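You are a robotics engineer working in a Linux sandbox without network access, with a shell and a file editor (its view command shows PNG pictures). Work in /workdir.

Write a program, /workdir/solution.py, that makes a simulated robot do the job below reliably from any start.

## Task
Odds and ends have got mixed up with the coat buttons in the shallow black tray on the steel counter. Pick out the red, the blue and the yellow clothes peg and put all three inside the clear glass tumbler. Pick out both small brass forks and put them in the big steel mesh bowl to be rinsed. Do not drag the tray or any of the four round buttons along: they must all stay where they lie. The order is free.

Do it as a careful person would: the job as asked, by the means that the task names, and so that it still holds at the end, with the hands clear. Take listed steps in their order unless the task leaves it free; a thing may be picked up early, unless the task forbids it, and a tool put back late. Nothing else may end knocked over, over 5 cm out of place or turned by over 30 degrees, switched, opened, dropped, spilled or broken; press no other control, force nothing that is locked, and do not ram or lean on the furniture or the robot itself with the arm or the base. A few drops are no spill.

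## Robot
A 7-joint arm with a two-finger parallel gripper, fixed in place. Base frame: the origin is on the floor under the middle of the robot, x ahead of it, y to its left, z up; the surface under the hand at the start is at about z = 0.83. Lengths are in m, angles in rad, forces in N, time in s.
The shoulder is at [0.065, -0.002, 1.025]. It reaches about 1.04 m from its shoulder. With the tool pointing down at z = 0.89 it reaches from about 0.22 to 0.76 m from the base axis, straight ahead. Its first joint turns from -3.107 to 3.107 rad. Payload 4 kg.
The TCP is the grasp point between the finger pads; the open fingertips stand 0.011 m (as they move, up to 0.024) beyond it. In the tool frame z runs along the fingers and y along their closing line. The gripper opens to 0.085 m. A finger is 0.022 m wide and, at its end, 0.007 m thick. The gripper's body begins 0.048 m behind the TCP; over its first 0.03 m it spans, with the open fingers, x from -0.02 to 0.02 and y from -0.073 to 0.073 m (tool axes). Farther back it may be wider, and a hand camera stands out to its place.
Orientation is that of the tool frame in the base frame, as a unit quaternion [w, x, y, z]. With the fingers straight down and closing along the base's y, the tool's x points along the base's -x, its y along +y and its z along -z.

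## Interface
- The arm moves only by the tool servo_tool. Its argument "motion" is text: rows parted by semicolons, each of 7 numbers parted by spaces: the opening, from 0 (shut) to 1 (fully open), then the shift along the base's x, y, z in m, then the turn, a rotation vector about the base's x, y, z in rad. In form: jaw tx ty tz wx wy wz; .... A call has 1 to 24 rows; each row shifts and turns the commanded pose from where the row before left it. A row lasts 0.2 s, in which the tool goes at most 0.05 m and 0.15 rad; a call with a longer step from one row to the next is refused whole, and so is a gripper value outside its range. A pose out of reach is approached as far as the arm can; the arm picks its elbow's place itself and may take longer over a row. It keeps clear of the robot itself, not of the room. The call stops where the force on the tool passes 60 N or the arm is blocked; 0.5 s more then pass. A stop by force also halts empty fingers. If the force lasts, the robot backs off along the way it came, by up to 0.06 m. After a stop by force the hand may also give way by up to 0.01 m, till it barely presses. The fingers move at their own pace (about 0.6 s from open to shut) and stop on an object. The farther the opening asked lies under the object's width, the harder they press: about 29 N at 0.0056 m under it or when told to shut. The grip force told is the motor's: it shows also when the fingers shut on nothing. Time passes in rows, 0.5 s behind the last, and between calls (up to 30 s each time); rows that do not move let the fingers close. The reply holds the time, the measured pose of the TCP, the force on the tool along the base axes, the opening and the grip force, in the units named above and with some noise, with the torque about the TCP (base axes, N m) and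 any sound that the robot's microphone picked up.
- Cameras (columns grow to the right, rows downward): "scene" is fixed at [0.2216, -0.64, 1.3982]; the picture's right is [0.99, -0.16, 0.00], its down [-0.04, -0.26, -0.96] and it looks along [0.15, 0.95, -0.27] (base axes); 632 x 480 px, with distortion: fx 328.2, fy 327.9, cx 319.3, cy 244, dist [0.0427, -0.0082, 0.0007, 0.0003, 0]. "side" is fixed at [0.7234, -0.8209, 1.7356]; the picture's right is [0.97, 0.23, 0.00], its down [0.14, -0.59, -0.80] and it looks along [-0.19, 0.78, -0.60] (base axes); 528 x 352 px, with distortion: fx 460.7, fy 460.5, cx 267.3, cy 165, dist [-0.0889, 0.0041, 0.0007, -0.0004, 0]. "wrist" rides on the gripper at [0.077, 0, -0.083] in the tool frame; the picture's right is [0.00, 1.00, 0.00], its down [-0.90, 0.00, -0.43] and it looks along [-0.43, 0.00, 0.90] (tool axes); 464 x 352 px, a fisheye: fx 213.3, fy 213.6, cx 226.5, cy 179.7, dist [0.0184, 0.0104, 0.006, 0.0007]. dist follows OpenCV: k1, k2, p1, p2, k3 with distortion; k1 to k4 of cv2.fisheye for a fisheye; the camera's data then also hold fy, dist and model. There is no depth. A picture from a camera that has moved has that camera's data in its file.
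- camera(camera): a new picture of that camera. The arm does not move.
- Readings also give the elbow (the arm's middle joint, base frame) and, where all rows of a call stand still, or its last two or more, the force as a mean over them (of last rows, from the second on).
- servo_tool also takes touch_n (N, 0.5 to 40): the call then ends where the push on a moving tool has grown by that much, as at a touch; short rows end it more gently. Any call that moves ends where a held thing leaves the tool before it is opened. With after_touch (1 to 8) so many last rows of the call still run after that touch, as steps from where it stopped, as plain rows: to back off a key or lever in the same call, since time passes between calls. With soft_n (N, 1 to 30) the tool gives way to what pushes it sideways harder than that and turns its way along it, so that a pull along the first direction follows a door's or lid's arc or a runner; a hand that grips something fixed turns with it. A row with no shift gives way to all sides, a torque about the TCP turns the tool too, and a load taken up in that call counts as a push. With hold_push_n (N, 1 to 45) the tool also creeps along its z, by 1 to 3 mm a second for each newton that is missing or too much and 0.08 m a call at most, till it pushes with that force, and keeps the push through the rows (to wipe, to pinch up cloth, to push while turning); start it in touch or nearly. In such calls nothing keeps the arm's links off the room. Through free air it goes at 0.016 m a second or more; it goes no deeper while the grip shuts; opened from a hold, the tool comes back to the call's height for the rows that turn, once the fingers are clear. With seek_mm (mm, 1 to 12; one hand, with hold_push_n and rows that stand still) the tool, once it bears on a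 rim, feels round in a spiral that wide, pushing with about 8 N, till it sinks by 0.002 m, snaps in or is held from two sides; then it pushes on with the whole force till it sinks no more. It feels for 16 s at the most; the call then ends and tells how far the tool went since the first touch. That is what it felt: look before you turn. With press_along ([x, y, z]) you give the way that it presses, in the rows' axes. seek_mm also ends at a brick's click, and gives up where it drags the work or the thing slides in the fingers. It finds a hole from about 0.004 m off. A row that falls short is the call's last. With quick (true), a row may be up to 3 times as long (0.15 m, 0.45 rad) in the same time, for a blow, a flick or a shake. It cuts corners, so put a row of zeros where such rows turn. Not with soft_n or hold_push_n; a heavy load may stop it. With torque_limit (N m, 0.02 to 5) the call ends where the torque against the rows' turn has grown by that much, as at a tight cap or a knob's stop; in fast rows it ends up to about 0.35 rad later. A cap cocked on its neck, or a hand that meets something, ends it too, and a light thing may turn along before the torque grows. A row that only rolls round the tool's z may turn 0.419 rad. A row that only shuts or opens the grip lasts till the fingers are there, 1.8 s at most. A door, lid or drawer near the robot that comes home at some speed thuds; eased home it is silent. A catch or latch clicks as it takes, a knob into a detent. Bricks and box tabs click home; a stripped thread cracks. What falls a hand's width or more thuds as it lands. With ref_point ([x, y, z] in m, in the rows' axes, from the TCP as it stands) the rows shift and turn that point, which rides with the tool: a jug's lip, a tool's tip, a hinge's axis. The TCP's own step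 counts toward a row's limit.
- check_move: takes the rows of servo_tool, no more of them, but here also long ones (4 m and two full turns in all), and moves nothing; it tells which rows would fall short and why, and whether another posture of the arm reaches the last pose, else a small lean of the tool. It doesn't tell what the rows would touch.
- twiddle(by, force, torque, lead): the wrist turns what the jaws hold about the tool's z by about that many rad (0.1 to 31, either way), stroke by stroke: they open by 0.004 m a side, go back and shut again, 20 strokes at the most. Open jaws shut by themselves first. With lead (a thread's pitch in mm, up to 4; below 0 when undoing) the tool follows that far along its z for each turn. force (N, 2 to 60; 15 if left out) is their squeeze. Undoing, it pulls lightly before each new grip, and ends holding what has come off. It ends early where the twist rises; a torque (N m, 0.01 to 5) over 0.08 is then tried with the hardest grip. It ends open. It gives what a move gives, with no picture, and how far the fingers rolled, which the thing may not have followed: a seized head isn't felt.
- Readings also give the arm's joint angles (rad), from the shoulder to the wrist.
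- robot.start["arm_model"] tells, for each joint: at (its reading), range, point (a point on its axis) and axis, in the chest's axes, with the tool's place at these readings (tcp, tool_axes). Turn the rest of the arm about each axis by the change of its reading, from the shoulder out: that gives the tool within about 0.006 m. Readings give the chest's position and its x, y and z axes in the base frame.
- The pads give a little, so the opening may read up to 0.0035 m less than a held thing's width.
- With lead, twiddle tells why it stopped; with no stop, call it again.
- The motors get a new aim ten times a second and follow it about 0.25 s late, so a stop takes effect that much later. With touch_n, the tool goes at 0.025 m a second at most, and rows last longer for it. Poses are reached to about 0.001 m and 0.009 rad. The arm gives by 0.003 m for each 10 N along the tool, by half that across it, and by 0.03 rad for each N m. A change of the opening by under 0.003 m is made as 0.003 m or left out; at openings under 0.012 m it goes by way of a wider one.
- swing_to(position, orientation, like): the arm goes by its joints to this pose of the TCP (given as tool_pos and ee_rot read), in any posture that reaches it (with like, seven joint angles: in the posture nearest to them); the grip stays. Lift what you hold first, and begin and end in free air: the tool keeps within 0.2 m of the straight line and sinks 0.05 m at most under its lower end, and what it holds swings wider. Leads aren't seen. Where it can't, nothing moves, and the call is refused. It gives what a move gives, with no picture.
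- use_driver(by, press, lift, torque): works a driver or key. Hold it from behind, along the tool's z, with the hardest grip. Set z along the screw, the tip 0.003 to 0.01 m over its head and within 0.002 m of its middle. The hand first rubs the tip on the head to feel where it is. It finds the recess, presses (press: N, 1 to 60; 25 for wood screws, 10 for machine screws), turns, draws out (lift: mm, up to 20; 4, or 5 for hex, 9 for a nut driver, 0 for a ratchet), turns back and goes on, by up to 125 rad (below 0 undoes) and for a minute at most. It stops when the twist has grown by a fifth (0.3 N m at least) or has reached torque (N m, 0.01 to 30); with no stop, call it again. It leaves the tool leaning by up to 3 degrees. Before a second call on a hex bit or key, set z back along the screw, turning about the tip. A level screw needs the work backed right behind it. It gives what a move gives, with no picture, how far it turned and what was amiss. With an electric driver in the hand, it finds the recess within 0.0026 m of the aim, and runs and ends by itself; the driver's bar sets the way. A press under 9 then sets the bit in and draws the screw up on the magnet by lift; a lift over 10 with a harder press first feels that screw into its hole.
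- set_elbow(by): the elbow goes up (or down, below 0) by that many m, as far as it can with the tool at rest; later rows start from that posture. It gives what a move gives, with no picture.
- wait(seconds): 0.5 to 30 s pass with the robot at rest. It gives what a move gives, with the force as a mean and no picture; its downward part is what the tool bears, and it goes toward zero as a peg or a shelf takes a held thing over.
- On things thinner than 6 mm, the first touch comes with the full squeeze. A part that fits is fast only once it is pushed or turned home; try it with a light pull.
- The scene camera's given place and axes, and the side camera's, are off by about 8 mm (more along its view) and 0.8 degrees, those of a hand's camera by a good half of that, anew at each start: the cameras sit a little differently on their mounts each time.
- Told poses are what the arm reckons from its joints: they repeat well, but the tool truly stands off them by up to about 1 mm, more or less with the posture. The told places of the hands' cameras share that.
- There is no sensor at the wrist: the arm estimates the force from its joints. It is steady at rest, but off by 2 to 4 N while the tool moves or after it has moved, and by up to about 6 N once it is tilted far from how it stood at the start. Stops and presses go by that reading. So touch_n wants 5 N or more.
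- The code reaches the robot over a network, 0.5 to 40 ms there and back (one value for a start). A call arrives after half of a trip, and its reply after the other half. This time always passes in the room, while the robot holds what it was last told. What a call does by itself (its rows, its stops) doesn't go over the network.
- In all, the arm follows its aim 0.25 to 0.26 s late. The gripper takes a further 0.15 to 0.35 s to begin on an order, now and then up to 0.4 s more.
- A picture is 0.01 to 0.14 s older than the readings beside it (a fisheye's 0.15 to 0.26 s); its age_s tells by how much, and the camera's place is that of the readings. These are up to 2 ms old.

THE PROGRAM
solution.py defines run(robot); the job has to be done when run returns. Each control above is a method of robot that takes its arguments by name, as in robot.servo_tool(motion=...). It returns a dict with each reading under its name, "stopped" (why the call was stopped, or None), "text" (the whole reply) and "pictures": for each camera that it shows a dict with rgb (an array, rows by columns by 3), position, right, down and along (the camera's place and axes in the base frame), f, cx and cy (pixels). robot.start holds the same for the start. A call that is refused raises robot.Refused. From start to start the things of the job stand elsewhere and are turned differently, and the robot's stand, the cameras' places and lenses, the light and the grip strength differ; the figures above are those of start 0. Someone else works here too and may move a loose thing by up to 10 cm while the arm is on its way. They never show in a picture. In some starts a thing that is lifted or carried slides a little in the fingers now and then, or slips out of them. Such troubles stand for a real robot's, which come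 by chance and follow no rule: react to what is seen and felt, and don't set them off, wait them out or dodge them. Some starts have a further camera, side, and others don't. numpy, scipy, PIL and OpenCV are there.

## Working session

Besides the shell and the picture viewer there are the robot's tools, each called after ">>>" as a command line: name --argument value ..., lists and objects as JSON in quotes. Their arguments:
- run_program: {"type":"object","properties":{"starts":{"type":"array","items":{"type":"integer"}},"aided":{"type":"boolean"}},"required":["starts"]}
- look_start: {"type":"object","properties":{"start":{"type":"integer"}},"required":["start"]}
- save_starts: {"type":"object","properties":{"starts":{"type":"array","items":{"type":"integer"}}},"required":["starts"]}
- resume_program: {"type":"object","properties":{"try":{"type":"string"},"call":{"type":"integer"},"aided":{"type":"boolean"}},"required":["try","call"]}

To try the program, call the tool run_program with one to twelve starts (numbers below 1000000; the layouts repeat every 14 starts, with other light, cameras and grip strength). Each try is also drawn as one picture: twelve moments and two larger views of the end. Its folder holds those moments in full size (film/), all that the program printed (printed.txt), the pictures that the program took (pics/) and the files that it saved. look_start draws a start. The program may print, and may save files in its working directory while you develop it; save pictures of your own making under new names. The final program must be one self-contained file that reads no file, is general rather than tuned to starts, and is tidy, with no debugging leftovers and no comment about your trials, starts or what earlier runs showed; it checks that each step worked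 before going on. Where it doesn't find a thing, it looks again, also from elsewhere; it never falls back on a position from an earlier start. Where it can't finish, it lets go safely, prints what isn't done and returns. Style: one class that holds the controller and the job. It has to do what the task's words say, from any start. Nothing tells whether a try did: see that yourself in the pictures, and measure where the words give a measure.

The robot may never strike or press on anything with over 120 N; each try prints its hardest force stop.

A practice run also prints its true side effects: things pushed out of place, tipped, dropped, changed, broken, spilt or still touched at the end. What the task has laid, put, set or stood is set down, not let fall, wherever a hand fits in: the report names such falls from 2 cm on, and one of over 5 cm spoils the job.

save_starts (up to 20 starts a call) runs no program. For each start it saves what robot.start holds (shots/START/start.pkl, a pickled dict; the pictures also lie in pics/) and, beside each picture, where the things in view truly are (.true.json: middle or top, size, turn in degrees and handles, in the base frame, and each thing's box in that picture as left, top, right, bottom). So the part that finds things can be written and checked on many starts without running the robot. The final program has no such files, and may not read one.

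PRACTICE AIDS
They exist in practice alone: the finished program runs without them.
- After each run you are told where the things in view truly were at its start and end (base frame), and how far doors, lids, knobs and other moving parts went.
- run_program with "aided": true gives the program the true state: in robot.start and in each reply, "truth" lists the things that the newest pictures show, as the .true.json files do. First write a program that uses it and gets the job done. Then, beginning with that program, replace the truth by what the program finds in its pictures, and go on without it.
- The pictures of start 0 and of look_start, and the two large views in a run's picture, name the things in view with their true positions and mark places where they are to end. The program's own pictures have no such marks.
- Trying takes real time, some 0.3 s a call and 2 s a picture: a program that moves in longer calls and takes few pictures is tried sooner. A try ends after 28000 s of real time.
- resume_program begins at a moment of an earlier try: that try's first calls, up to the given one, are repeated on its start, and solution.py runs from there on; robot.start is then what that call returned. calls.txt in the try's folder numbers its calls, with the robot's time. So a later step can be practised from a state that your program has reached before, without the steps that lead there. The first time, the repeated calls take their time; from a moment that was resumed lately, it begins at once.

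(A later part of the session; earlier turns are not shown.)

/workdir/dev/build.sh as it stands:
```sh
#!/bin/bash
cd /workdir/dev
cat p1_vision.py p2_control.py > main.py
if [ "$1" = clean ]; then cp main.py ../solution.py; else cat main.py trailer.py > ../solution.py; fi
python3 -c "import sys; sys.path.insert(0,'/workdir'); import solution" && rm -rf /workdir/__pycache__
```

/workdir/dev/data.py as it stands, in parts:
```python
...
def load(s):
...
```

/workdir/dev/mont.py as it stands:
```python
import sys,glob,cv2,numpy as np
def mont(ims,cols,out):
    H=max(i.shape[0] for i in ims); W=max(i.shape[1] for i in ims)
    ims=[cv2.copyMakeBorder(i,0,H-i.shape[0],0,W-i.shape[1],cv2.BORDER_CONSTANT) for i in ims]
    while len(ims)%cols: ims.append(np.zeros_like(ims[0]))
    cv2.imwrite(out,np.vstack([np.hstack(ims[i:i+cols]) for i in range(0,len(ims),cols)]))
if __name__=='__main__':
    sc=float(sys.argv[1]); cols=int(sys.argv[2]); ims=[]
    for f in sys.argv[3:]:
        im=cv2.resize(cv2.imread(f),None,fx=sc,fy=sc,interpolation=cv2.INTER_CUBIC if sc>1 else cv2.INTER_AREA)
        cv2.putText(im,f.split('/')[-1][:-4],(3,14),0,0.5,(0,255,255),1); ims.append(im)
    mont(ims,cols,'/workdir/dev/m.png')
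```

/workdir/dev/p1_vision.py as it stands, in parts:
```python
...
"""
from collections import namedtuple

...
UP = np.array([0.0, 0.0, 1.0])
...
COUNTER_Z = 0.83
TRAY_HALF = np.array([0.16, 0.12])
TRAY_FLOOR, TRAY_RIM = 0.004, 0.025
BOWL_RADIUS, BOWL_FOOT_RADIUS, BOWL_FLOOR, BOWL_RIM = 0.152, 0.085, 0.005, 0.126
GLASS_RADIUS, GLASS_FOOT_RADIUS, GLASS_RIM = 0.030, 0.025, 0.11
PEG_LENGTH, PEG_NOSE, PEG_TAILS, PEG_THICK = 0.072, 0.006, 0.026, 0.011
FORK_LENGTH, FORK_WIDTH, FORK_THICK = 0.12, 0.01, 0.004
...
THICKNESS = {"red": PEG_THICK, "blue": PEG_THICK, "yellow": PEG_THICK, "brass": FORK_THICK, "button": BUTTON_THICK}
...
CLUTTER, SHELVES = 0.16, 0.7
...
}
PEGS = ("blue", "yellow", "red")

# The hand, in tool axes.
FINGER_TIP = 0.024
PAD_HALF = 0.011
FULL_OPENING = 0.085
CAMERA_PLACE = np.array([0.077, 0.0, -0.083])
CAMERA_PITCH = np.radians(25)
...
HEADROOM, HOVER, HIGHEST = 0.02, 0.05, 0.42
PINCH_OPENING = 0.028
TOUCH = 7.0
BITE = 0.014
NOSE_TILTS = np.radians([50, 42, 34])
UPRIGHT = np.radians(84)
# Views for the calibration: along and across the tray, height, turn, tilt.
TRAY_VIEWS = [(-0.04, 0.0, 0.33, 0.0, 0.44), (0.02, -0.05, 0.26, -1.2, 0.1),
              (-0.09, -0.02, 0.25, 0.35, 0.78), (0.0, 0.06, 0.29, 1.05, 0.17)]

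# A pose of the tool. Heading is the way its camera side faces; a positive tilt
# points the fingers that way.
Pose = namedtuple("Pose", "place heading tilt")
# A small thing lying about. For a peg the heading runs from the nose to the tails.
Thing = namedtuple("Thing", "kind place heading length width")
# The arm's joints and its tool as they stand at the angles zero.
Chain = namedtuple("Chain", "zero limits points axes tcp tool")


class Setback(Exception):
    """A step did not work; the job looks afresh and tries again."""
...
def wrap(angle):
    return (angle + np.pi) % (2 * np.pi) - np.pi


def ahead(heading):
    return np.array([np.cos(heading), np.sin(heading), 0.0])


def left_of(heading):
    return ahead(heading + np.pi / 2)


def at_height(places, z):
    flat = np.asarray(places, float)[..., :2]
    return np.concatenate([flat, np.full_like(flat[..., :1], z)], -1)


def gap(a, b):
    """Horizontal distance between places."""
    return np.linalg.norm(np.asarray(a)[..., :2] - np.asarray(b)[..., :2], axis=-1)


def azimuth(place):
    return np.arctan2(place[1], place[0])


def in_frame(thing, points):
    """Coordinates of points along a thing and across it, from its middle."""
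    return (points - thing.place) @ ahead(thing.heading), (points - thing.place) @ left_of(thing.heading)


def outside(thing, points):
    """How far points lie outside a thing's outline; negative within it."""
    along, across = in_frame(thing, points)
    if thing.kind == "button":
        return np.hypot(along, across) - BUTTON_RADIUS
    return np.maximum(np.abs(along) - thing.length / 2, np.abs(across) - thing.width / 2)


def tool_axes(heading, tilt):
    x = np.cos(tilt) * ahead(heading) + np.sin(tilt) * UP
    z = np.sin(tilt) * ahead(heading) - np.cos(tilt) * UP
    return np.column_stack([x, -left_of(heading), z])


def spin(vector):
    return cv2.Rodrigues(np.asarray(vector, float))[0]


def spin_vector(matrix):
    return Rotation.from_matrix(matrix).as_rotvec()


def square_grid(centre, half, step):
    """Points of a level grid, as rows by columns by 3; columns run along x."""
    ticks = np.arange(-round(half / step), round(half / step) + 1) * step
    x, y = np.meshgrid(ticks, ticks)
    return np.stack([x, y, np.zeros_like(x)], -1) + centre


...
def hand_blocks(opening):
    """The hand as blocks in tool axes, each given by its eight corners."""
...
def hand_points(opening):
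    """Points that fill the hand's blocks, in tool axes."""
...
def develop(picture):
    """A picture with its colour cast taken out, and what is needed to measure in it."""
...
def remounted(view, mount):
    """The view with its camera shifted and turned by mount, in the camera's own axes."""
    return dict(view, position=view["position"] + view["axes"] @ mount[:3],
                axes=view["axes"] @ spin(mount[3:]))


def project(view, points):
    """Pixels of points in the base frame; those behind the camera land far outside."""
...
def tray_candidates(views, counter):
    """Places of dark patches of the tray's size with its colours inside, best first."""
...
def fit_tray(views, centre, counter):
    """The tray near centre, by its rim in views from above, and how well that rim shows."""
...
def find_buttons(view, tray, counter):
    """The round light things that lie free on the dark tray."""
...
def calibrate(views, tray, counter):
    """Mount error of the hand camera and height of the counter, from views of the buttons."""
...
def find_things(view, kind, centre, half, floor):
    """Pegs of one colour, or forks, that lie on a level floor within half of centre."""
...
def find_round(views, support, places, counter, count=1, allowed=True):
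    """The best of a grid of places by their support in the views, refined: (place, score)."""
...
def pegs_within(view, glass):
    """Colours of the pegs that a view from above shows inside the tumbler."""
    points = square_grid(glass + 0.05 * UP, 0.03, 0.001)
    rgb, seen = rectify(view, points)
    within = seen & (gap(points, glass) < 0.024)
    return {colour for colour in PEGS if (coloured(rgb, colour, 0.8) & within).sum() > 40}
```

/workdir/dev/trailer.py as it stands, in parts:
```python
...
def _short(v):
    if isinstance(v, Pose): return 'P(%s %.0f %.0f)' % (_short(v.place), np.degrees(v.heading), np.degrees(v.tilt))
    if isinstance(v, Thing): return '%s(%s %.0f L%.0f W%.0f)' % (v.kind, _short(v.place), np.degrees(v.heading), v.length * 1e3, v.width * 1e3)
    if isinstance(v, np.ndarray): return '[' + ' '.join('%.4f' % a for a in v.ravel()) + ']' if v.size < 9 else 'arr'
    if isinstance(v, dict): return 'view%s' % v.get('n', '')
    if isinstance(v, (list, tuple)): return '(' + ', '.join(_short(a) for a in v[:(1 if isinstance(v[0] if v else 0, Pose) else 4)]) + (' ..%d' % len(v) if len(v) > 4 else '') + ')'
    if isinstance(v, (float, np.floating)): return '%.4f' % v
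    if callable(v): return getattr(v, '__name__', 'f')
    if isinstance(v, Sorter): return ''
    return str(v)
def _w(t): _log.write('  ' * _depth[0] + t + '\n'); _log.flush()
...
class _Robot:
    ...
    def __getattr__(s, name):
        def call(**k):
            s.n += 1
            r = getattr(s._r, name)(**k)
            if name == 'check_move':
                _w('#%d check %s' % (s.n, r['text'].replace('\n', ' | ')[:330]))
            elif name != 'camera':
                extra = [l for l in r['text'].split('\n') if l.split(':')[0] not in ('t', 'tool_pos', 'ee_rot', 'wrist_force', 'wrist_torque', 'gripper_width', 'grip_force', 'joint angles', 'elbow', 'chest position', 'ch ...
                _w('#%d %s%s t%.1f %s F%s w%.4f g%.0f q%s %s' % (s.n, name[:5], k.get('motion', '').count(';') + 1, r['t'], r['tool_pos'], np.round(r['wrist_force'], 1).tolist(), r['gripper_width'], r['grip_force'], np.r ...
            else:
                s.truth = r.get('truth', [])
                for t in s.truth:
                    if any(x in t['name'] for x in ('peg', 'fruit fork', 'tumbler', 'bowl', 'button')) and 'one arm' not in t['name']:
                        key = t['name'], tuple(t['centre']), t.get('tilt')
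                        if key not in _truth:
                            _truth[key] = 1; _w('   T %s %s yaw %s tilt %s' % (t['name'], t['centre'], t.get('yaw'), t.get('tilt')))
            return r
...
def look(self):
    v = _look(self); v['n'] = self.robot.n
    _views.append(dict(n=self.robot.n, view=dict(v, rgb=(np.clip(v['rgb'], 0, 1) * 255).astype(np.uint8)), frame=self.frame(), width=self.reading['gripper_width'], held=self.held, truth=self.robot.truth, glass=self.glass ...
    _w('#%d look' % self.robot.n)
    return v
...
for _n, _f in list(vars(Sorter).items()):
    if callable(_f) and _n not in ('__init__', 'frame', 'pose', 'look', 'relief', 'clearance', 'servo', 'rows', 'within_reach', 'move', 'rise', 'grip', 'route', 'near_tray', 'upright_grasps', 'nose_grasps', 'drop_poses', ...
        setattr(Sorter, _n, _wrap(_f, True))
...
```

```bash
cd /workdir/dev && python3 - <<'EOF'
s=open('p1_vision.py').read()
s=s.replace('''# A pose of the tool. Heading is the way its camera side faces; a positive tilt
# points the fingers that way.
Pose = namedtuple("Pose", "place heading tilt")''','''# A pose of the tool: pointing down with its camera side to the heading, then turned
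# by the level rotation vector lean.
Pose = namedtuple("Pose", "place heading lean")''')
s=s.replace('''# The arm's joints and its tool as they stand at the angles zero.
Chain = namedtuple("Chain", "zero limits points axes tcp tool")
''','')
a=s.index('def tool_axes'); b=s.index('def spin(')
s=s[:a]+s[b:]
s=s.replace('''def square_grid(''','''def axes_of(pose):
    return spin(pose.lean) @ np.column_stack([ahead(pose.heading), -left_of(pose.heading), -UP])


def pose_with(point, place, heading, tilt):
    """The pose that has a point of the hand at place, its fingers tilted towards the heading."""
    pose = Pose(place, heading, -tilt * left_of(heading))
    return pose._replace(place=place - axes_of(pose) @ point)


def pinch_at(place, heading, tilt):
    """The pose that has the lowest edge of the shut fingertips at place."""
    return pose_with([-PAD_HALF * np.sign(tilt), 0, FINGER_TIP], place, heading, tilt)


def raised(pose, by):
    return pose._replace(place=pose.place + by * UP)


def line(start, end, stride=0.03):
    """The poses of a straight move, one for each row."""
    turn = np.hypot(end.heading - start.heading, np.linalg.norm(end.lean - start.lean))
    count = int(max(np.linalg.norm(end.place - start.place) / stride, turn / 0.11)) + 1
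    return [Pose(*(a + (b - a) * share for a, b in zip(start, end))) for share in np.arange(1, count + 1) / count]


def ends_of(thing):
    """The two ends of a thing; of a peg the nose comes first."""
    return thing.place + np.outer([-0.5, 0.5], ahead(thing.heading)) * thing.length


def floor_under(thing):
    return thing.place[2] - THICKNESS[thing.kind] / 2


def square_grid(''')
s=s.replace("NOSE_TILTS = np.radians([50, 42, 34])","NOSE_TILTS = np.radians([50, 42, 34])\nMOST_STEPS = 20")
s=s.replace('PEGS = ("blue", "yellow", "red")','PEGS = ("blue", "yellow", "red")\nKINDS = ("brass",) + PEGS\nFORKS = 2')
s=s.replace("from collections import namedtuple","from collections import Counter, namedtuple")
open('p1_vision.py','w').write(s)
EOF
cat > p2_control.py <<'EOF'


# ---------------------------------------------------------------- the controller and the job

class Sorter:
    """Moves the arm among the things it has seen, and does the job with it."""

    def __init__(self, robot):
        self.robot = robot
        self.troubles = (Setback, robot.Refused)
        self.reading = robot.start
        self.opening = FULL_OPENING
        self.mount = np.zeros(6)
        self.counter = COUNTER_Z
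        self.floor_error = 0.0
        self.tray = self.bowl = self.glass = None
        self.lying, self.in_bowl, self.in_glass = [], [], set()
        self.held = self.held_ends = None
        self.failures = Counter()

    # ---- sensing

    def frame(self):
        """Measured place and axes of the tool."""
        quaternion = np.roll(self.reading["ee_rot"], -1)
        return np.array(self.reading["tool_pos"]), Rotation.from_quat(quaternion).as_matrix()

    def pose(self):
        place, axes = self.frame()
        lean = np.cross(axes[:, 2], UP) / np.sinc(np.arccos(np.clip(-axes[2, 2], -1, 1)) / np.pi)
        return Pose(place, azimuth(spin(-lean) @ axes[:, 0]), lean)

    def look(self):
        """A view from the hand camera, with the fingers marked as unseen."""
        view = remounted(develop(self.robot.camera(camera="wrist")["pictures"]["wrist"]), self.mount)
        place, axes = self.frame()
        for block in hand_blocks(self.reading["gripper_width"])[:7]:
            corners = project(view, block.reshape(-1, 3) @ axes.T + place)
            cv2.fillConvexPoly(view["seen"], cv2.convexHull(corners.astype(np.int32)), 0)
        return view

    def gripping(self):
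        return self.opening == 0 and self.reading["gripper_width"] > 0.002

    # ---- what is in the way

    def relief(self, points, skip):
        """The height at each of the points that the hand has to stay above."""
        along, across = in_frame(self.tray, points)
        beyond = outside(self.tray, points)
        height = np.full(len(points), CLUTTER)
        if self.glass is not None:
            for place, reach in ((self.tray.place, 0.2), (self.glass, 0.09), (self.bowl, 0.17)):
                depth, side = in_frame(self.tray, place)
                height[(np.abs(across - side) < reach) & (along < depth + reach)] = 0
        if skip is not None and outside(self.tray, skip.place) > 0:
            height[gap(points, skip.place) < 0.11] = 0
        height[beyond < 0.006] = TRAY_RIM + 0.003
        height[beyond < -0.012] = TRAY_FLOOR
        height[along > TRAY_HALF[0] + 0.025] = SHELVES
        if self.bowl is not None:
            radius = gap(points, self.bowl)
            wall = np.interp(radius, *zip(*BOWL_WALL))
            height = np.where(radius < BOWL_RADIUS + 0.006, wall, height)
        if self.glass is not None:
            height[gap(points, self.glass) < GLASS_RADIUS + 0.008] = GLASS_RIM + 0.003
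        height += self.counter
        for thing in self.lying + self.in_bowl:
            if thing is not skip:
                under = outside(thing, points) < 0.002
                height[under] = np.maximum(height[under], floor_under(thing) + THICKNESS[thing.kind] + 0.001)
        return height

    def clearance(self, pose, points, skip=None):
        """How far points in tool axes stay above everything but skip, at this pose."""
        points = points @ axes_of(pose).T + pose.place
        return (points[:, 2] - self.relief(points, skip)).min()

    # ---- moving

    def rows(self, poses):
        """The rows of a motion from where the tool stands through the poses."""
        place, axes = self.frame()
        rows = []
        for pose in poses:
            row = [self.opening / FULL_OPENING, *(pose.place - place), *spin_vector(axes_of(pose) @ axes.T)]
            rows.append(" ".join(f"{value:.5f}" for value in row))
            place, axes = pose.place, axes_of(pose)
        return rows

    def servo(self, poses, **guards):
        """Runs through the poses, one a row, and comes to rest; gives the reason if it is stopped."""
        rows = self.rows(poses + poses[-1:])
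        for first in range(0, len(rows), 24):
            self.reading = self.robot.servo_tool(motion=";".join(rows[first:first + 24]), **guards)
            if self.reading["stopped"]:
                return self.reading["stopped"]
        return None

    def move(self, poses):
        stopped = self.servo(poses)
        if stopped:
            raise Setback(f"the move was stopped: {stopped}")
        if np.linalg.norm(self.pose().place - poses[-1].place) > 0.01:
            raise Setback("the move fell short")

    def rise(self, by):
        self.move(line(self.pose(), raised(self.pose(), by), 0.015))

    def lower(self, goal, past=0.0):
        """Goes down to goal, or creeps so far past it, unless it touches; gives the height left."""
        start = self.pose()
        goal = goal._replace(heading=start.heading + wrap(goal.heading - start.heading))
        near = raised(goal, min(0.005, start.place[2] - goal.place[2]))
        self.servo(line(start, near, 0.02) + line(near, raised(goal, -past), 0.0012), touch_n=TOUCH)
        return self.pose().place[2] - goal.place[2]

    def grip(self, opening):
        self.opening = opening
        self.reading = self.robot.servo_tool(motion=f"{opening / FULL_OPENING:.5f} 0 0 0 0 0 0")

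    def within_reach(self, poses):
        rows = self.rows(poses[::-len(poses) // 24][::-1])
        return "would fall short" not in self.robot.check_move(motion=";".join(rows))["text"]

    def route(self, goal, hover):
        """Poses up, across and down to hover above goal, if the arm can go on from there to goal."""
        start = self.pose()
        points = hand_points(max(self.opening, self.reading["gripper_width"]))
        if self.held:
            points = np.concatenate([points, np.linspace(*self.held_ends, 8)])
        short = wrap(goal.heading - start.heading)
        for turn in (short, short - np.copysign(2 * np.pi, short))[:1 + (abs(short) > 1)]:
            end = raised(goal, hover)._replace(heading=start.heading + turn)
            lacks = [(pose.place[2], HEADROOM - self.clearance(pose, points)) for pose in line(start, end, 0.015)]
            cruise = max([z + lack for z, lack in lacks if lack > 0], default=0)
            up, over = (raised(pose, max(cruise - pose.place[2], 0)) for pose in (start, end))
            poses = line(start, up, 0.02) + [up] + line(up, over) + [over] + line(over, end, 0.02)
            if cruise < self.counter + HIGHEST and self.within_reach(poses + line(end, raised(end, -hover))):
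                return poses
        return None

    def approach(self, goals, hover=0.0, skip=None):
        """Goes to hover above the first of the goals that is clear and within reach, and gives it."""
        points = hand_points(max(self.opening, PINCH_OPENING))
        goals = [goal for goal in goals if self.clearance(goal, points, skip) >= 0][:20]
        for afresh in (False, True):
            if afresh and goals:
                self.swing_over(self.tray.place)
            for goal in goals:
                poses = self.route(goal, hover)
                if poses:
                    self.move(poses)
                    return goal
        raise Setback("there is no clear way within reach")

    def swing_over(self, place):
        """Brings the hand high over place with the arm in its plain posture."""
        way = azimuth(place)
        pose = pose_with(CAMERA_PLACE, at_height(place, self.counter + 0.44) - 0.05 * ahead(way), way, CAMERA_PITCH)
        if self.pose().place[2] < pose.place[2] - 0.02:
            self.rise(pose.place[2] - self.pose().place[2])
        quaternion = np.roll(Rotation.from_matrix(axes_of(pose)).as_quat(), 1)
        self.reading = self.robot.swing_to(position=pose.place.tolist(), orientation=quaternion.tolist(),
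                                           like=[float(way), *PLAIN_POSTURE])
        self.move([self.pose()])

    def look_from(self, place, height, turn=0.0, tilt=CAMERA_PITCH):
        """A view with the camera at a height over place; turn counts from the tray's heading."""
        self.approach([pose_with(CAMERA_PLACE, at_height(place, self.counter + height + more),
                                 self.tray.heading + turn + aside, tilt + lean)
                       for more in (0, 0.04, 0.08) for lean in (0, 0.25) for aside in (0, -0.5, 0.5)])
        return self.look()

    # ---- finding things

    def near_tray(self, along, across):
        return self.tray.place + along * ahead(self.tray.heading) + across * left_of(self.tray.heading)

    def find_tray(self):
        fixed = [develop(picture) for name, picture in self.robot.start["pictures"].items() if name != "wrist"]
        around = [0.55 * ahead(way) for way in (0, -0.7, 0.7, -1.4, 1.4)]
        for place in tray_candidates(fixed, self.counter)[:1] + around:
            self.swing_over(place)
            view = self.look()
            for centre in [place] + tray_candidates([view], self.counter):
                tray, quality = fit_tray([view], centre, self.counter)
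                if quality > 0.25:
                    self.tray = tray
                    return view
        raise Setback("the tray was not found")

    def survey(self):
        """Finds the tray, calibrates the hand camera over it, and finds the bowl and the tumbler."""
        views = [self.find_tray()]
        views += [self.look_from(self.near_tray(along, across), height, turn, tilt)
                  for along, across, height, turn, tilt in TRAY_VIEWS]
        self.mount, self.counter = calibrate(views[1:], self.tray, self.counter)
        views = [remounted(view, self.mount) for view in views]
        self.tray = fit_tray(views[1:], self.tray.place, self.counter)[0]
        views += [self.look_from(self.near_tray(-0.06, across), 0.35) for across in (0.22, -0.2)]
        self.find_bowl(views)
        self.find_glass(views)

    def find_bowl(self, views):
        places = square_grid(self.tray.place, 0.5, 0.004)
        for place, score in find_round(views[-2:], bowl_support, places, self.counter, 3):
            self.bowl = place
            return

    def find_glass(self, views):
        places = square_grid(self.tray.place, 0.44, 0.004)
        along, across = in_frame(self.tray, places)
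        free = (outside(self.tray, places) > 0.015) & (gap(places, self.bowl) > BOWL_RADIUS) & (np.abs(along) < 0.17)
        for place, _ in find_round(views, glass_support, places, self.counter, 4, free):
            if self.inspect_glass(place):
                return
        raise Setback("the tumbler was not found")

    def inspect_glass(self, place):
        """Looks down into the tumbler near place, and notes where it is and what it holds."""
        for _ in range(4):
            view = self.look_from(place, 0.28, 0.6 * wrap(azimuth(place) - self.tray.heading))
            found, score = find_round([view], glass_support, square_grid(place, 0.12, 0.003), self.counter)[0]
            if score < 0.3:
                return False
            if gap(found, place) < 0.012:
                self.glass = found
                self.in_glass = pegs_within(view, found)
                return True
            place = found
        return False

    def inspect_tray(self):
        self.opening = FULL_OPENING
        view = self.look_from(self.near_tray(-0.03, 0), 0.32)
        floor = self.counter + TRAY_FLOOR
        things = [thing for kind in KINDS for thing in find_things(view, kind, self.tray.place, 0.2, floor)]
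        self.lying = [thing for thing in things + find_buttons(view, self.tray, self.counter)
                      if outside(self.tray, thing.place) < 0]
        if abs(self.reading["joint angles"][2]) > 0.5:
            self.reading = self.robot.set_elbow(by=0.2)

    def inspect_bowl(self):
        self.opening = FULL_OPENING
        view = self.look_from(self.bowl, 0.3)
        self.bowl = find_round([view], bowl_support, square_grid(self.bowl, 0.12, 0.004), self.counter)[0][0]
        self.in_bowl = find_things(view, "brass", self.bowl, 0.12, self.counter + BOWL_FLOOR)

    # ---- picking and placing

    def upright_grasps(self, thing):
        """Grasps from straight above, the lowest first."""
        shifts = (0, -0.01, 0.01, -0.02, 0.02, -0.035, 0.035) if thing.kind == "brass" else (-0.018, -0.027, -0.008)
        headings = sorted((thing.heading, thing.heading + np.pi), key=lambda way: abs(wrap(way - azimuth(thing.place))))
        grasps = [pinch_at(at_height(thing.place + shift * ahead(thing.heading), floor_under(thing) + 0.001), heading, 0)
                  for shift in shifts for heading in headings]
        points = np.concatenate([hand_points(PINCH_OPENING), hand_points(0.0)])
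        grasps = [raised(pose, max(0, 0.0005 - self.clearance(pose, points, thing))) for pose in grasps]
        return sorted((pose for pose in grasps if pose.place[2] < thing.place[2] + FINGER_TIP + TRAY_RIM),
                      key=lambda pose: round(pose.place[2] - thing.place[2], 4))

    def nose_grasps(self, peg):
        """Grasps with the hand tilted, so that the peg sticks out from the fingertips."""
        bite = at_height(peg.place + (BITE - PEG_LENGTH / 2) * ahead(peg.heading), floor_under(peg) + 0.001)
        points = np.concatenate([hand_points(PINCH_OPENING), hand_points(0.0)])
        return [pose for pose in (pinch_at(bite, peg.heading, tilt) for tilt in NOSE_TILTS)
                if self.clearance(pose, points, peg) >= 0]

    def pick(self, thing, grasps):
        """Takes the thing by one of the poses that grasps gives for it, and lifts it."""
        self.opening = PINCH_OPENING
        for _ in range(5):
            goal = self.approach(grasps(thing), HOVER, thing)
            seen = find_things(self.look(), thing.kind, thing.place, 0.1, floor_under(thing))
            if not seen:
                raise Setback("it is not where it was")
            fresh = min(seen, key=lambda other: gap(other.place, thing.place))
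            self.lying = [fresh if other is thing else other for other in self.lying]
            thing = fresh
            close = [pose for pose in grasps(thing) if gap(pose.place, goal.place) < 0.005
                     and np.linalg.norm(axes_of(pose) - axes_of(goal)) < 0.12]
            if close:
                break
        else:
            raise Setback("it does not lie still")
        if close[0].lean.any():
            left = self.lower(raised(close[0], self.floor_error + 0.001))
        else:
            left = self.lower(close[0], 0.01)
            self.rise(0.0015)
            if abs(left) < 0.005:
                self.floor_error = left + 0.0015
        if left > 0.005:
            raise Setback("the fingers met something on the way down")
        self.grip(0.0)
        if not self.gripping():
            raise Setback("the fingers shut on nothing")
        place, axes = self.frame()
        self.held, self.held_ends = thing, (ends_of(thing) - place) @ axes
        self.lying = [other for other in self.lying if other is not thing]
        self.rise(HOVER)
        self.look()

    def level_poses(self, middle, heading):
        """The pose that lays the held thing level with its middle there, the hand at the heading."""
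        first, last = self.held_ends
        tilt = np.arctan((last - first)[2] / (last - first)[0])
        tilt = tilt if tilt > 0.2 else 0.0
        place = pose_with((first + last) / 2, middle, heading, tilt).place
        pose = pinch_at(middle + (0.0015 - THICKNESS[self.held.kind] / 2) * UP, heading, tilt)
        return pose._replace(place=at_height(place, pose.place[2]))

    def set_down(self, goal):
        if self.lower(goal, 0.01) > 0.015:
            raise Setback("it met something on the way down")
        self.rise(0.0015)
        self.grip(PINCH_OPENING)
        self.held = None
        self.rise(HOVER)

    def lay_in_tray(self):
        """Sets the held thing down where the tray is free; a peg so that its nose can be got at."""
        flip = np.pi * (self.held_ends[1, 0] < self.held_ends[0, 0])
        options = []
        for turn in (0, -0.4, 0.4, -0.8, 0.8, -1.5):
            for along in np.arange(-0.1, 0.11, 0.02):
                for across in np.arange(-0.08, 0.09, 0.02):
                    z = self.counter + TRAY_FLOOR + THICKNESS[self.held.kind] / 2
                    laid = self.held._replace(place=at_height(self.near_tray(along, across), z),
                                              heading=self.tray.heading + turn)
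                    body = np.linspace(*ends_of(laid), 8)
                    room = min([outside(other, body).min() for other in self.lying]
                               + [-outside(self.tray, body).max() - 0.01, 0.04])
                    if room > 0.022:
                        options.append((0.01 * abs(turn + 0.4) + 0.05 * gap(laid.place, self.pose().place) - room, laid))
        spots = [laid for _, laid in sorted(options, key=lambda option: option[0])]
        goals = [self.level_poses(laid.place, laid.heading + flip) for laid in spots
                 if laid.kind == "brass" or len(self.nose_grasps(laid)) == len(NOSE_TILTS)]
        self.set_down(self.approach(goals, HOVER))

    def bowl_fork(self, fork):
        self.pick(fork, self.upright_grasps)
        way = self.pose().heading
        middle = at_height(self.bowl, self.counter + BOWL_FLOOR + FORK_THICK / 2)
        goals = [self.level_poses(middle + side * left_of(way + turn) - 0.01 * ahead(way + turn), way + turn)
                 for turn in (0, 0.5, -0.5, 1, -1, 1.5, -1.5) for side in (0.025, -0.025, 0.04, -0.04, 0)]
        goal = self.approach(goals, BOWL_RIM + 0.02)
        self.look()
        self.set_down(goal)
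        self.inspect_bowl()

    def drop_poses(self):
        """Poses that hold the peg upright in the tumbler's mouth, the fingertips just over the rim."""
        nose, tails = self.held_ends
        tilt = np.arctan2(*(tails - nose)[[2, 0]]) - UPRIGHT
        foot = at_height(self.glass, self.counter + GLASS_RIM - (0.035 if self.in_glass else 0.05))
        poses = []
        for turn in np.radians([135, -135, 120, -120, 150, -150, 105, -105, 90, -90, 165, -165, 70, -70, 45, -45]):
            pose = pose_with(tails, foot, azimuth(self.glass) + turn, tilt)
            tips = pinch_at(at_height(self.glass, self.counter + GLASS_RIM + 0.004), pose.heading, tilt)
            poses.append(raised(pose, max(0, tips.place[2] - pose.place[2])))
        return poses

    def glass_peg(self, peg):
        if not self.nose_grasps(peg):
            self.pick(peg, self.upright_grasps)
            self.lay_in_tray()
            return
        self.pick(peg, self.nose_grasps)
        for _ in range(5):
            goal = self.approach(self.drop_poses(), 0.065)
            found, score = find_round([self.look()], glass_support, square_grid(self.glass, 0.12, 0.003), self.counter)[0]
            still, self.glass = gap(found, self.glass) < 0.006, found
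            if still:
                break
        self.lower(goal)
        self.look()
        self.grip(0.024)
        self.held = None
        self.move([self.pose()])
        self.look()
        self.rise(0.06)
        self.look()
        self.opening = FULL_OPENING
        self.inspect_glass(self.glass)

    def let_go(self):
        """Empties the hand without letting anything fall."""
        self.look()
        if self.held and self.gripping():
            self.rise(0.02)
            self.lay_in_tray()
        else:
            self.held = None
            self.grip(PINCH_OPENING)
            self.rise(HOVER)

    # ---- the job

    def work(self):
        self.survey()
        for _ in range(12):
            self.inspect_tray()
            wanted = [thing for thing in self.lying if thing.kind != "button"]
            if not wanted:
                break
            thing = min(wanted, key=lambda thing: self.failures[thing.kind] // 2)
            try:
                if thing.kind == "brass":
                    self.bowl_fork(thing)
                else:
                    self.glass_peg(thing)
            except self.troubles as trouble:
                print(str(trouble)[:80])
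                self.failures[thing.kind] += 1
                self.let_go()
        print("in the tumbler:", sorted(self.in_glass), "forks in the bowl:", len(self.in_bowl))


def run(robot):
    Sorter(robot).work()
EOF
python3 - <<'EOF'
s=open('p1_vision.py').read()
s=s.replace("GLASS_RADIUS, GLASS_FOOT_RADIUS","BOWL_WALL = [(0.075, BOWL_FLOOR), (0.135, 0.08), (0.14, BOWL_RIM + 0.004)]\nGLASS_RADIUS, GLASS_FOOT_RADIUS",1)
s=s.replace("BOWL_RADIUS, BOWL_FOOT_RADIUS, BOWL_FLOOR, BOWL_RIM = 0.152, 0.085, 0.005, 0.126","BOWL_RADIUS, BOWL_FLOOR, BOWL_RIM = 0.152, 0.005, 0.126")
s=s.replace("MOST_STEPS = 20","MOST_STEPS = 20\nPLAIN_POSTURE = [0.1, 0.0, 1.6, 0.0, 1.1, 0.0]")
open('p1_vision.py','w').write(s)
t=open('trailer.py').read()
t=t.replace("""'P(%s %.0f %.0f)' % (_short(v.place), np.degrees(v.heading), np.degrees(v.tilt))""","""'P(%s %.0f %.0f)' % (_short(v.place), np.degrees(v.heading), np.degrees(-v.lean @ left_of(v.heading)))""")
t=t.replace("'servo', 'rows',","'servo', 'gripping', 'rows',").replace("held=self.held,","held=self.held and (self.held.kind, self.held_ends),")
t=t.replace("""_w('#%d check %s' % (s.n, r['text'].replace('\\n', ' | ')[:330]))""","""'short' in r['text'] and _w('#%d check %s' % (s.n, r['text'][r['text'].find('('):][:70]))""")
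open('trailer.py','w').write(t)
EOF
./build.sh
```

```text
(no output)
```

>>> run_program --starts '[16,17,18,19]' --aided true

```text
start 16: the program ran to its end; ended at 263 s after 170 calls; force stops 0; side effects: none; picture: runs/011_start16/film.png
truly, at the start (base frame, m): red clothes peg middle [0.459, 0.112, 0.839], turned -45.0 degrees; glass tumbler middle [0.704, 0.013, 0.885], turned -1.0 degrees; blue clothes peg middle [0.531, 0.049, 0.839], turned 45.0 degrees; yellow clothes peg middle [0.577, 0.229, 0.839], turned 45.0 degrees; brass fruit fork middle [0.636, 0.177, 0.836], turned -15.0 degrees; mesh rinsing bowl middle [0.329, 0.329, 0.893], turned -45.0 degrees; brass fruit fork middle [0.548, 0.145, 0.836], turned -45.0 degrees; grey coat button middle [0.47, 0.06, 0.837], turned -45.0 degrees; white coat button middle [0.488, 0.156, 0.837], turned -45.0 degrees; brown coat button middle [0.608, 0.135, 0.837], turned -45.0 degrees; green coat button middle [0.633, 0.23, 0.837], turned -45.0 degrees; red clothes peg one arm middle [0.466, 0.122, 0.839], turned to -0.0 degrees (shut 0.0, open 24.0); small brown pot lid middle [0.495, 0.509, 1.072], turned -45.0 degrees; baking tray middle [0.548, 0.145, 0.842], turned 45.0 degrees; blue clothes peg one arm middle [0.522, 0.056, 0.839], turned to -0.0 degrees (shut 0.0, open 24.0); small brown pot middle [0.495, 0.509, 1.006], turned -45.0 degrees
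truly, at the end (base frame, m): red clothes peg middle [0.704, 0.018, 0.871], turned 154.0 degrees; glass tumbler middle [0.704, 0.013, 0.885], turned -1.0 degrees; blue clothes peg middle [0.712, 0.008, 0.871], turned 173.0 degrees; yellow clothes peg middle [0.695, 0.025, 0.871], turned 155.0 degrees; brass fruit fork middle [0.314, 0.316, 0.837], turned -16.0 degrees; mesh rinsing bowl middle [0.329, 0.329, 0.893], turned -45.0 degrees; brass fruit fork middle [0.341, 0.358, 0.837], turned -45.0 degrees; grey coat button middle [0.47, 0.06, 0.837], turned -45.0 degrees; white coat button middle [0.488, 0.156, 0.837], turned -45.0 degrees; brown coat button middle [0.608, 0.135, 0.837], turned -45.0 degrees; green coat button middle [0.633, 0.23, 0.837], turned -45.0 degrees; baking tray middle [0.548, 0.145, 0.842], turned 45.0 degrees; yellow clothes peg one arm middle [0.689, 0.015, 0.872], turned to -0.0 degrees (shut 0.0, open 24.0); red clothes peg one arm middle [0.698, 0.008, 0.872], turned to -0.0 degrees (shut 0.0, open 24.0); blue clothes peg one arm middle [0.711, -0.004, 0.873], turned to -0.0 degrees (shut 0.0, open 24.0); blue lidded jar cap middle [0.703, 0.315, 0.965], turned -45.0 degrees
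truly, parts that move: red clothes peg one arm turns from 0 (shut) to 24 (open) degrees: -0 at the start, -0 to -0 on the way, -0 at the end; blue clothes peg one arm turns from 0 (shut) to 24 (open) degrees: -0 at the start, -0 to -0 on the way, -0 at the end; yellow clothes peg one arm turns from 0 (shut) to 24 (open) degrees: -0 at the start, -0 to -0 on the way, -0 at the end
in the tumbler: ['blue', 'red', 'yellow'] forks in the bowl: 2

start 17: the program ran to its end; ended at 259 s after 159 calls; force stops 0; side effects: none; picture: runs/011_start17/film.png
truly, at the start (base frame, m): red clothes peg middle [0.404, -0.345, 0.839], turned -90.0 degrees; glass tumbler middle [0.362, -0.601, 0.885], turned -135.0 degrees; blue clothes peg middle [0.41, -0.441, 0.839], turned 0.0 degrees; yellow clothes peg middle [0.57, -0.346, 0.839], turned 0.0 degrees; brass fruit fork middle [0.575, -0.425, 0.836], turned -60.0 degrees; mesh rinsing bowl middle [0.465, -0.1, 0.893], turned -90.0 degrees; brass fruit fork middle [0.49, -0.385, 0.836], turned -90.0 degrees; grey coat button middle [0.375, -0.39, 0.837], turned -90.0 degrees; white coat button middle [0.455, -0.335, 0.837], turned -90.0 degrees; brown coat button middle [0.525, -0.435, 0.837], turned -90.0 degrees; green coat button middle [0.61, -0.385, 0.837], turned -90.0 degrees; small brown pot lid middle [0.71, -0.09, 1.072], turned -90.0 degrees; small brown pot middle [0.71, -0.09, 1.006], turned -90.0 degrees; steel plate middle [0.71, -0.09, 0.961], turned -90.0 degrees; chilli flakes jar middle [0.765, -0.23, 1.182], turned -110.0 degrees; vacuum flask cap middle [0.75, -0.29, 1.075], turned -90.0 degrees
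truly, at the end (base frame, m): red clothes peg middle [0.364, -0.615, 0.871], turned 47.0 degrees; glass tumbler middle [0.362, -0.601, 0.885], turned -135.0 degrees; blue clothes peg middle [0.364, -0.585, 0.871], turned -30.0 degrees; yellow clothes peg middle [0.373, -0.592, 0.871], turned 92.0 degrees; brass fruit fork middle [0.482, -0.08, 0.837], turned -60.0 degrees; mesh rinsing bowl middle [0.465, -0.1, 0.893], turned -90.0 degrees; brass fruit fork middle [0.443, -0.09, 0.837], turned -90.0 degrees; grey coat button middle [0.375, -0.39, 0.837], turned -90.0 degrees; white coat button middle [0.455, -0.335, 0.837], turned -90.0 degrees; brown coat button middle [0.525, -0.435, 0.837], turned -90.0 degrees; green coat button middle [0.61, -0.385, 0.837], turned -90.0 degrees; baking tray middle [0.49, -0.385, 0.842], turned 0.0 degrees; blue clothes peg one arm middle [0.358, -0.595, 0.873], turned to -0.0 degrees (shut 0.0, open 24.0); yellow clothes peg one arm middle [0.377, -0.603, 0.872], turned to -0.0 degrees (shut 0.0, open 24.0); red clothes peg one arm middle [0.353, -0.609, 0.872], turned to -0.0 degrees (shut 0.0, open 24.0); blue lidded jar cap middle [0.72, -0.375, 0.965], turned -90.0 degrees
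truly, parts that move: red clothes peg one arm turns from 0 (shut) to 24 (open) degrees: -0 at the start, -0 to -0 on the way, -0 at the end; blue clothes peg one arm turns from 0 (shut) to 24 (open) degrees: -0 at the start, -0 to -0 on the way, -0 at the end; yellow clothes peg one arm turns from 0 (shut) to 24 (open) degrees: -0 at the start, -0 to -0 on the way, -0 at the end
in the tumbler: ['blue', 'red', 'yellow'] forks in the bowl: 1

start 18: the program ran to its end; ended at 259 s after 159 calls; force stops 0; side effects: none; picture: runs/011_start18/film.png
truly, at the start (base frame, m): red clothes peg middle [0.345, 0.404, 0.839], turned 0.0 degrees; glass tumbler middle [0.586, 0.34, 0.885], turned -85.0 degrees; blue clothes peg middle [0.441, 0.41, 0.839], turned 90.0 degrees; yellow clothes peg middle [0.346, 0.57, 0.839], turned 90.0 degrees; brass fruit fork middle [0.425, 0.575, 0.836], turned 30.0 degrees; mesh rinsing bowl middle [0.1, 0.465, 0.893], turned 0.0 degrees; brass fruit fork middle [0.385, 0.49, 0.836], turned 0.0 degrees; grey coat button middle [0.39, 0.375, 0.837], turned 0.0 degrees; white coat button middle [0.335, 0.455, 0.837], turned 0.0 degrees; brown coat button middle [0.435, 0.525, 0.837], turned 0.0 degrees; green coat button middle [0.385, 0.61, 0.837], turned 0.0 degrees; white stew pot lid middle [-0.24, 0.625, 1.026], turned 5.0 degrees; small brown pot lid middle [0.09, 0.71, 1.072], turned 0.0 degrees; small brown pot middle [0.09, 0.71, 1.006], turned 0.0 degrees; back right burner knob middle [-0.123, 0.221, 0.804], turned to 0.0 degrees (shut 0.0, open 160.0); white stew pot middle [-0.24, 0.625, 0.948], turned 5.0 degrees
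truly, at the end (base frame, m): red clothes peg middle [0.595, 0.346, 0.91], turned 158.0 degrees; glass tumbler middle [0.586, 0.34, 0.885], turned -85.0 degrees; blue clothes peg middle [0.573, 0.349, 0.871], turned 69.0 degrees; yellow clothes peg middle [0.601, 0.344, 0.871], turned -20.0 degrees; brass fruit fork middle [0.104, 0.44, 0.837], turned 30.0 degrees; mesh rinsing bowl middle [0.1, 0.465, 0.893], turned 0.0 degrees; brass fruit fork middle [0.091, 0.49, 0.837], turned 0.0 degrees; grey coat button middle [0.39, 0.375, 0.837], turned 0.0 degrees; white coat button middle [0.335, 0.455, 0.837], turned 0.0 degrees; brown coat button middle [0.435, 0.525, 0.837], turned 0.0 degrees; green coat button middle [0.385, 0.61, 0.837], turned 0.0 degrees; baking tray middle [0.385, 0.49, 0.842], turned 90.0 degrees; red clothes peg one arm middle [0.59, 0.335, 0.911], turned to -0.0 degrees (shut 0.0, open 24.0); blue clothes peg one arm middle [0.584, 0.343, 0.872], turned to -0.0 degrees (shut 0.0, open 24.0); yellow clothes peg one arm middle [0.596, 0.332, 0.872], turned to -0.0 degrees (shut 0.0, open 24.0); blue lidded jar cap middle [0.375, 0.72, 0.965], turned 0.0 degrees
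truly, parts that move: back right burner knob turns from 0 (shut) to 160 (open) degrees: 0 at the start, 0 to 0 on the way, 0 at the end; red clothes peg one arm turns from 0 (shut) to 24 (open) degrees: -0 at the start, -0 to -0 on the way, -0 at the end; blue clothes peg one arm turns from 0 (shut) to 24 (open) degrees: -0 at the start, -0 to -0 on the way, -0 at the end; yellow clothes peg one arm turns from 0 (shut) to 24 (open) degrees: -0 at the start, -0 to -0 on the way, -0 at the end
in the tumbler: ['blue', 'red'] forks in the bowl: 2

start 19: the program ran to its end; ended at 282 s after 181 calls; force stops 0; side effects: none; picture: runs/011_start19/film.png
truly, at the start (base frame, m): red clothes peg middle [0.459, 0.112, 0.839], turned -45.0 degrees; glass tumbler middle [0.597, -0.076, 0.885], turned -57.0 degrees; blue clothes peg middle [0.531, 0.049, 0.839], turned 45.0 degrees; yellow clothes peg middle [0.577, 0.229, 0.839], turned 45.0 degrees; brass fruit fork middle [0.636, 0.177, 0.836], turned -15.0 degrees; mesh rinsing bowl middle [0.329, 0.329, 0.893], turned -45.0 degrees; brass fruit fork middle [0.548, 0.145, 0.836], turned -45.0 degrees; grey coat button middle [0.47, 0.06, 0.837], turned -45.0 degrees; white coat button middle [0.488, 0.156, 0.837], turned -45.0 degrees; brown coat button middle [0.608, 0.135, 0.837], turned -45.0 degrees; green coat button middle [0.633, 0.23, 0.837], turned -45.0 degrees; small brown pot lid middle [0.495, 0.509, 1.072], turned -45.0 degrees; chilli flakes jar middle [0.633, 0.449, 1.182], turned -65.0 degrees; small brown pot middle [0.495, 0.509, 1.006], turned -45.0 degrees; vacuum flask cap middle [0.665, 0.396, 1.075], turned -45.0 degrees; roasted sesame jar middle [0.679, 0.403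, 1.182], turned -57.0 degrees
truly, at the end (base frame, m): red clothes peg middle [0.604, -0.086, 0.907], turned 65.0 degrees; glass tumbler middle [0.597, -0.076, 0.885], turned -57.0 degrees; blue clothes peg middle [0.585, -0.07, 0.871], turned -4.0 degrees; yellow clothes peg middle [0.611, -0.07, 0.871], turned -112.0 degrees; brass fruit fork middle [0.309, 0.295, 0.837], turned -15.0 degrees; mesh rinsing bowl middle [0.329, 0.329, 0.893], turned -45.0 degrees; brass fruit fork middle [0.325, 0.338, 0.837], turned -45.0 degrees; grey coat button middle [0.47, 0.06, 0.837], turned -45.0 degrees; white coat button middle [0.488, 0.156, 0.837], turned -45.0 degrees; brown coat button middle [0.608, 0.135, 0.837], turned -45.0 degrees; green coat button middle [0.633, 0.23, 0.837], turned -45.0 degrees; baking tray middle [0.548, 0.145, 0.842], turned 45.0 degrees; red clothes peg one arm middle [0.593, -0.081, 0.909], turned to -0.0 degrees (shut 0.0, open 24.0); yellow clothes peg one arm middle [0.6, -0.065, 0.873], turned to -0.0 degrees (shut 0.0, open 24.0); blue clothes peg one arm middle [0.584, -0.082, 0.873], turned to -0.0 degrees (shut 0.0, open 24.0); blue lidded jar cap middle [0.703, 0.315, 0.965], turned -45.0 degrees
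truly, parts that move: red clothes peg one arm turns from 0 (shut) to 24 (open) degrees: -0 at the start, -0 to -0 on the way, -0 at the end; blue clothes peg one arm turns from 0 (shut) to 24 (open) degrees: -0 at the start, -0 to -0 on the way, -0 at the end; yellow clothes peg one arm turns from 0 (shut) to 24 (open) degrees: -0 at the start, -0 to -0 on the way, -0 at the end
the move was stopped: stopped in row 4: the held thing left the tool; the comman
in the tumbler: ['blue', 'red', 'yellow'] forks in the bowl: 2
```

```bash
cd /workdir && ls runs | tail -6 && grep -n "!\|Setback\|left the tool\|check (" runs/011_start1[6-9]/debug.txt | cut -c1-220 | head -30; echo; grep -n "T glass\|T mesh" runs/011_start1[6-9]/debug.txt | cut -c1-150; echo; grep -h "glass_support\|cpu\|calibrate" runs/011_start1[6-9]/debug.txt | cut -c1-130
```

```text
009_start15
010_start14
011_start16
011_start17
011_start18
011_start19
runs/011_start16/debug.txt:92:      #39 servo22 t67.9 [0.3194, 0.384, 0.8637] F[0.4, -0.6, 1.0] w0.0000 g19 q[1.2, 0.6, 0.3, 1.7, -0.2, 0.9, -1.6] stopped in row 10: the held thing left the tool
runs/011_start19/debug.txt:91:      #39 servo22 t68.7 [0.3385, 0.3529, 0.8669] F[-0.8, 0.6, 0.2] w0.0000 g34 q[1.1, 0.5, 0.4, 1.8, -0.2, 0.9, -1.5] stopped in row 8: the held thing left the tool
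runs/011_start19/debug.txt:224:    #105 servo24 t170.3 [0.5491, 0.2105, 0.9772] F[-1.4, -1.4, -2.6] w0.0000 g34 q[2.4, -0.6, 2.0, 2.2, -0.5, -0.1, 1.1] stopped in row 4: the held thing left the tool
runs/011_start19/debug.txt:225:  ! approach: Setback('the move was stopped: stopped in row 4: the held thing left the tool; the commanded pose is now the measured one')
runs/011_start19/debug.txt:226:! glass_peg: Setback('the move was stopped: stopped in row 4: the held thing left the tool; the commanded pose is now the measured one')

runs/011_start16/debug.txt:8:       T glass tumbler [0.704, 0.013, 0.885] yaw -1.0 tilt 0
runs/011_start16/debug.txt:12:       T mesh rinsing bowl [0.329, 0.329, 0.893] yaw -45.0 tilt 0
runs/011_start17/debug.txt:8:       T glass tumbler [0.362, -0.601, 0.885] yaw -135.0 tilt 0
runs/011_start17/debug.txt:12:       T mesh rinsing bowl [0.465, -0.1, 0.893] yaw -90.0 tilt 0
runs/011_start18/debug.txt:8:       T glass tumbler [0.586, 0.34, 0.885] yaw -85.0 tilt 0
runs/011_start18/debug.txt:12:       T mesh rinsing bowl [0.1, 0.465, 0.893] yaw 0.0 tilt 0
runs/011_start19/debug.txt:8:       T glass tumbler [0.597, -0.076, 0.885] yaw -57.0 tilt 0
runs/011_start19/debug.txt:12:       T mesh rinsing bowl [0.329, 0.329, 0.893] yaw -45.0 tilt 0

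  calibrate  -> ([-0.0051 -0.0041 -0.0021 -0.0140 -0.0031 0.0130], 0.8265)
    find_round glass_support -> (([0.7065 0.0107 0.8265], 0.1144), ([0.8915 -0.1713 0.8265], 0.0752), ([0.7780 -0.1008 0.8265], 0.
      find_round glass_support -> (([0.7090 0.0137 0.8265], 0.5011))
  find_round glass_support -> (([0.6985 0.0162 0.8265], 0.3647))
  find_round glass_support -> (([0.6985 0.0172 0.8265], 0.3557))
    find_round glass_support -> (([0.7055 0.0147 0.8265], 0.4390))
  find_round glass_support -> (([0.7000 0.0147 0.8265], 0.3276))
    find_round glass_support -> (([0.7060 0.0137 0.8265], 0.3914))
  find_round glass_support -> (([0.7015 0.0162 0.8265], 0.3430))
    find_round glass_support -> (([0.7060 0.0147 0.8265], 0.4146))
cpu 14
  calibrate  -> ([-0.0004 -0.0011 0.0073 -0.0044 0.0035 -0.0043], 0.8303)
    find_round glass_support -> (([0.3622 -0.6013 0.8303], 0.1779), ([0.6102 -0.8227 0.8303], 0.0737), ([0.4872 -0.7188 0.8303], 0
      find_round glass_support -> (([0.3637 -0.6008 0.8303], 0.6602))
  find_round glass_support -> (([0.3627 -0.5988 0.8303], 0.3862))
    find_round glass_support -> (([0.3632 -0.6008 0.8303], 0.5478))
  find_round glass_support -> (([0.3602 -0.6018 0.8303], 0.3822))
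    find_round glass_support -> (([0.3632 -0.6013 0.8303], 0.5530))
  find_round glass_support -> (([0.3627 -0.6013 0.8303], 0.3480))
    find_round glass_support -> (([0.3632 -0.6018 0.8303], 0.5607))
cpu 14
  calibrate  -> ([-0.0001 0.0006 -0.0001 -0.0119 0.0039 0.0021], 0.8300)
    find_round glass_support -> (([0.5865 0.3400 0.8300], 0.1318), ([0.8235 0.6090 0.8300], 0.0757), ([0.7050 0.4815 0.8300], 0.07
      find_round glass_support -> (([0.5860 0.3410 0.8300], 0.4639))
  find_round glass_support -> (([0.5855 0.3380 0.8300], 0.3200))
    find_round glass_support -> (([0.5880 0.3390 0.8300], 0.4114))
  find_round glass_support -> (([0.5865 0.3370 0.8300], 0.2918))
    find_round glass_support -> (([0.5875 0.3390 0.8300], 0.4044))
  find_round glass_support -> (([0.5875 0.3380 0.8300], 0.2985))
    find_round glass_support -> (([0.5860 0.3395 0.8300], 0.3749))
cpu 13
  calibrate  -> ([0.0013 0.0002 0.0002 -0.0073 0.0042 -0.0020], 0.8303)
    find_round glass_support -> (([0.5980 -0.0760 0.8303], 0.2056), ([0.8990 -0.1690 0.8303], 0.0883), ([0.9420 -0.0795 0.8303], 0
      find_round glass_support -> (([0.5975 -0.0760 0.8303], 0.6433))
  find_round glass_support -> (([0.5970 -0.0745 0.8303], 0.3776))
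    find_round glass_support -> (([0.5985 -0.0755 0.8303], 0.5797))
  find_round glass_support -> (([0.5960 -0.0750 0.8303], 0.3807))
    find_round glass_support -> (([0.5980 -0.0770 0.8303], 0.6150))
  find_round glass_support -> (([0.5960 -0.0745 0.8303], 0.3592))
    find_round glass_support -> (([0.5990 -0.0760 0.8303], 0.5221))
cpu 14
```

```bash
cd /workdir && cat > dev/vw.py <<'EOF'
"""python3 vw.py run cols scale n1 n2 ... | or a function-name filter"""
import sys,pickle,cv2,numpy as np
sys.path.insert(0,'/workdir/dev')
from mont import mont
def views(run):
    V=pickle.load(open(f'/workdir/runs/{run}/views.pkl','rb'))
    for r in V: r['view']['rgb']=r['view']['rgb'].astype(np.float32)/255
    return V
def bgr(v): return np.ascontiguousarray((np.clip(v['rgb'],0,1)*255).astype(np.uint8)[...,::-1])
if __name__=='__main__':
    ims=[]; cols=int(sys.argv[1]); sc=float(sys.argv[2])
    for spec in sys.argv[3:]:
        run,keys=spec.split(':'); keys=keys.split(',')
        for r in views(run):
            if str(r['n']) in keys or any(k in r['stack'][-2:] for k in keys):
                im=cv2.resize(bgr(r['view']),None,fx=sc,fy=sc,interpolation=cv2.INTER_CUBIC if sc>1 else cv2.INTER_AREA)
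                cv2.putText(im,'%s #%d'%(run[9:],r['n']),(3,14),0,0.5,(0,255,255),1); ims.append(im)
    mont(ims,cols,'/workdir/dev/m.png'); print(len(ims))
EOF
python3 dev/vw.py 4 1 011_start18:glass_peg,inspect_glass; python3 -c "
import sys; sys.path.insert(0,'dev')
from vw import *
print([(r['n'],r['stack'][-2:]) for r in views('011_start18')][-12:])"
```

```text
24
[(117, ['inspect_tray', 'look_from']), (120, ['glass_peg', 'pick']), (125, ['glass_peg', 'pick']), (134, ['inspect_tray', 'look_from']), (137, ['glass_peg', 'pick']), (141, ['glass_peg', 'pick']), (145, ['work', 'glass_peg']), (147, ['work', 'glass_peg']), (150, ['work', 'glass_peg']), (152, ['work', 'glass_peg']), (155, ['inspect_glass', 'look_from']), (158, ['inspect_tray', 'look_from'])]
```

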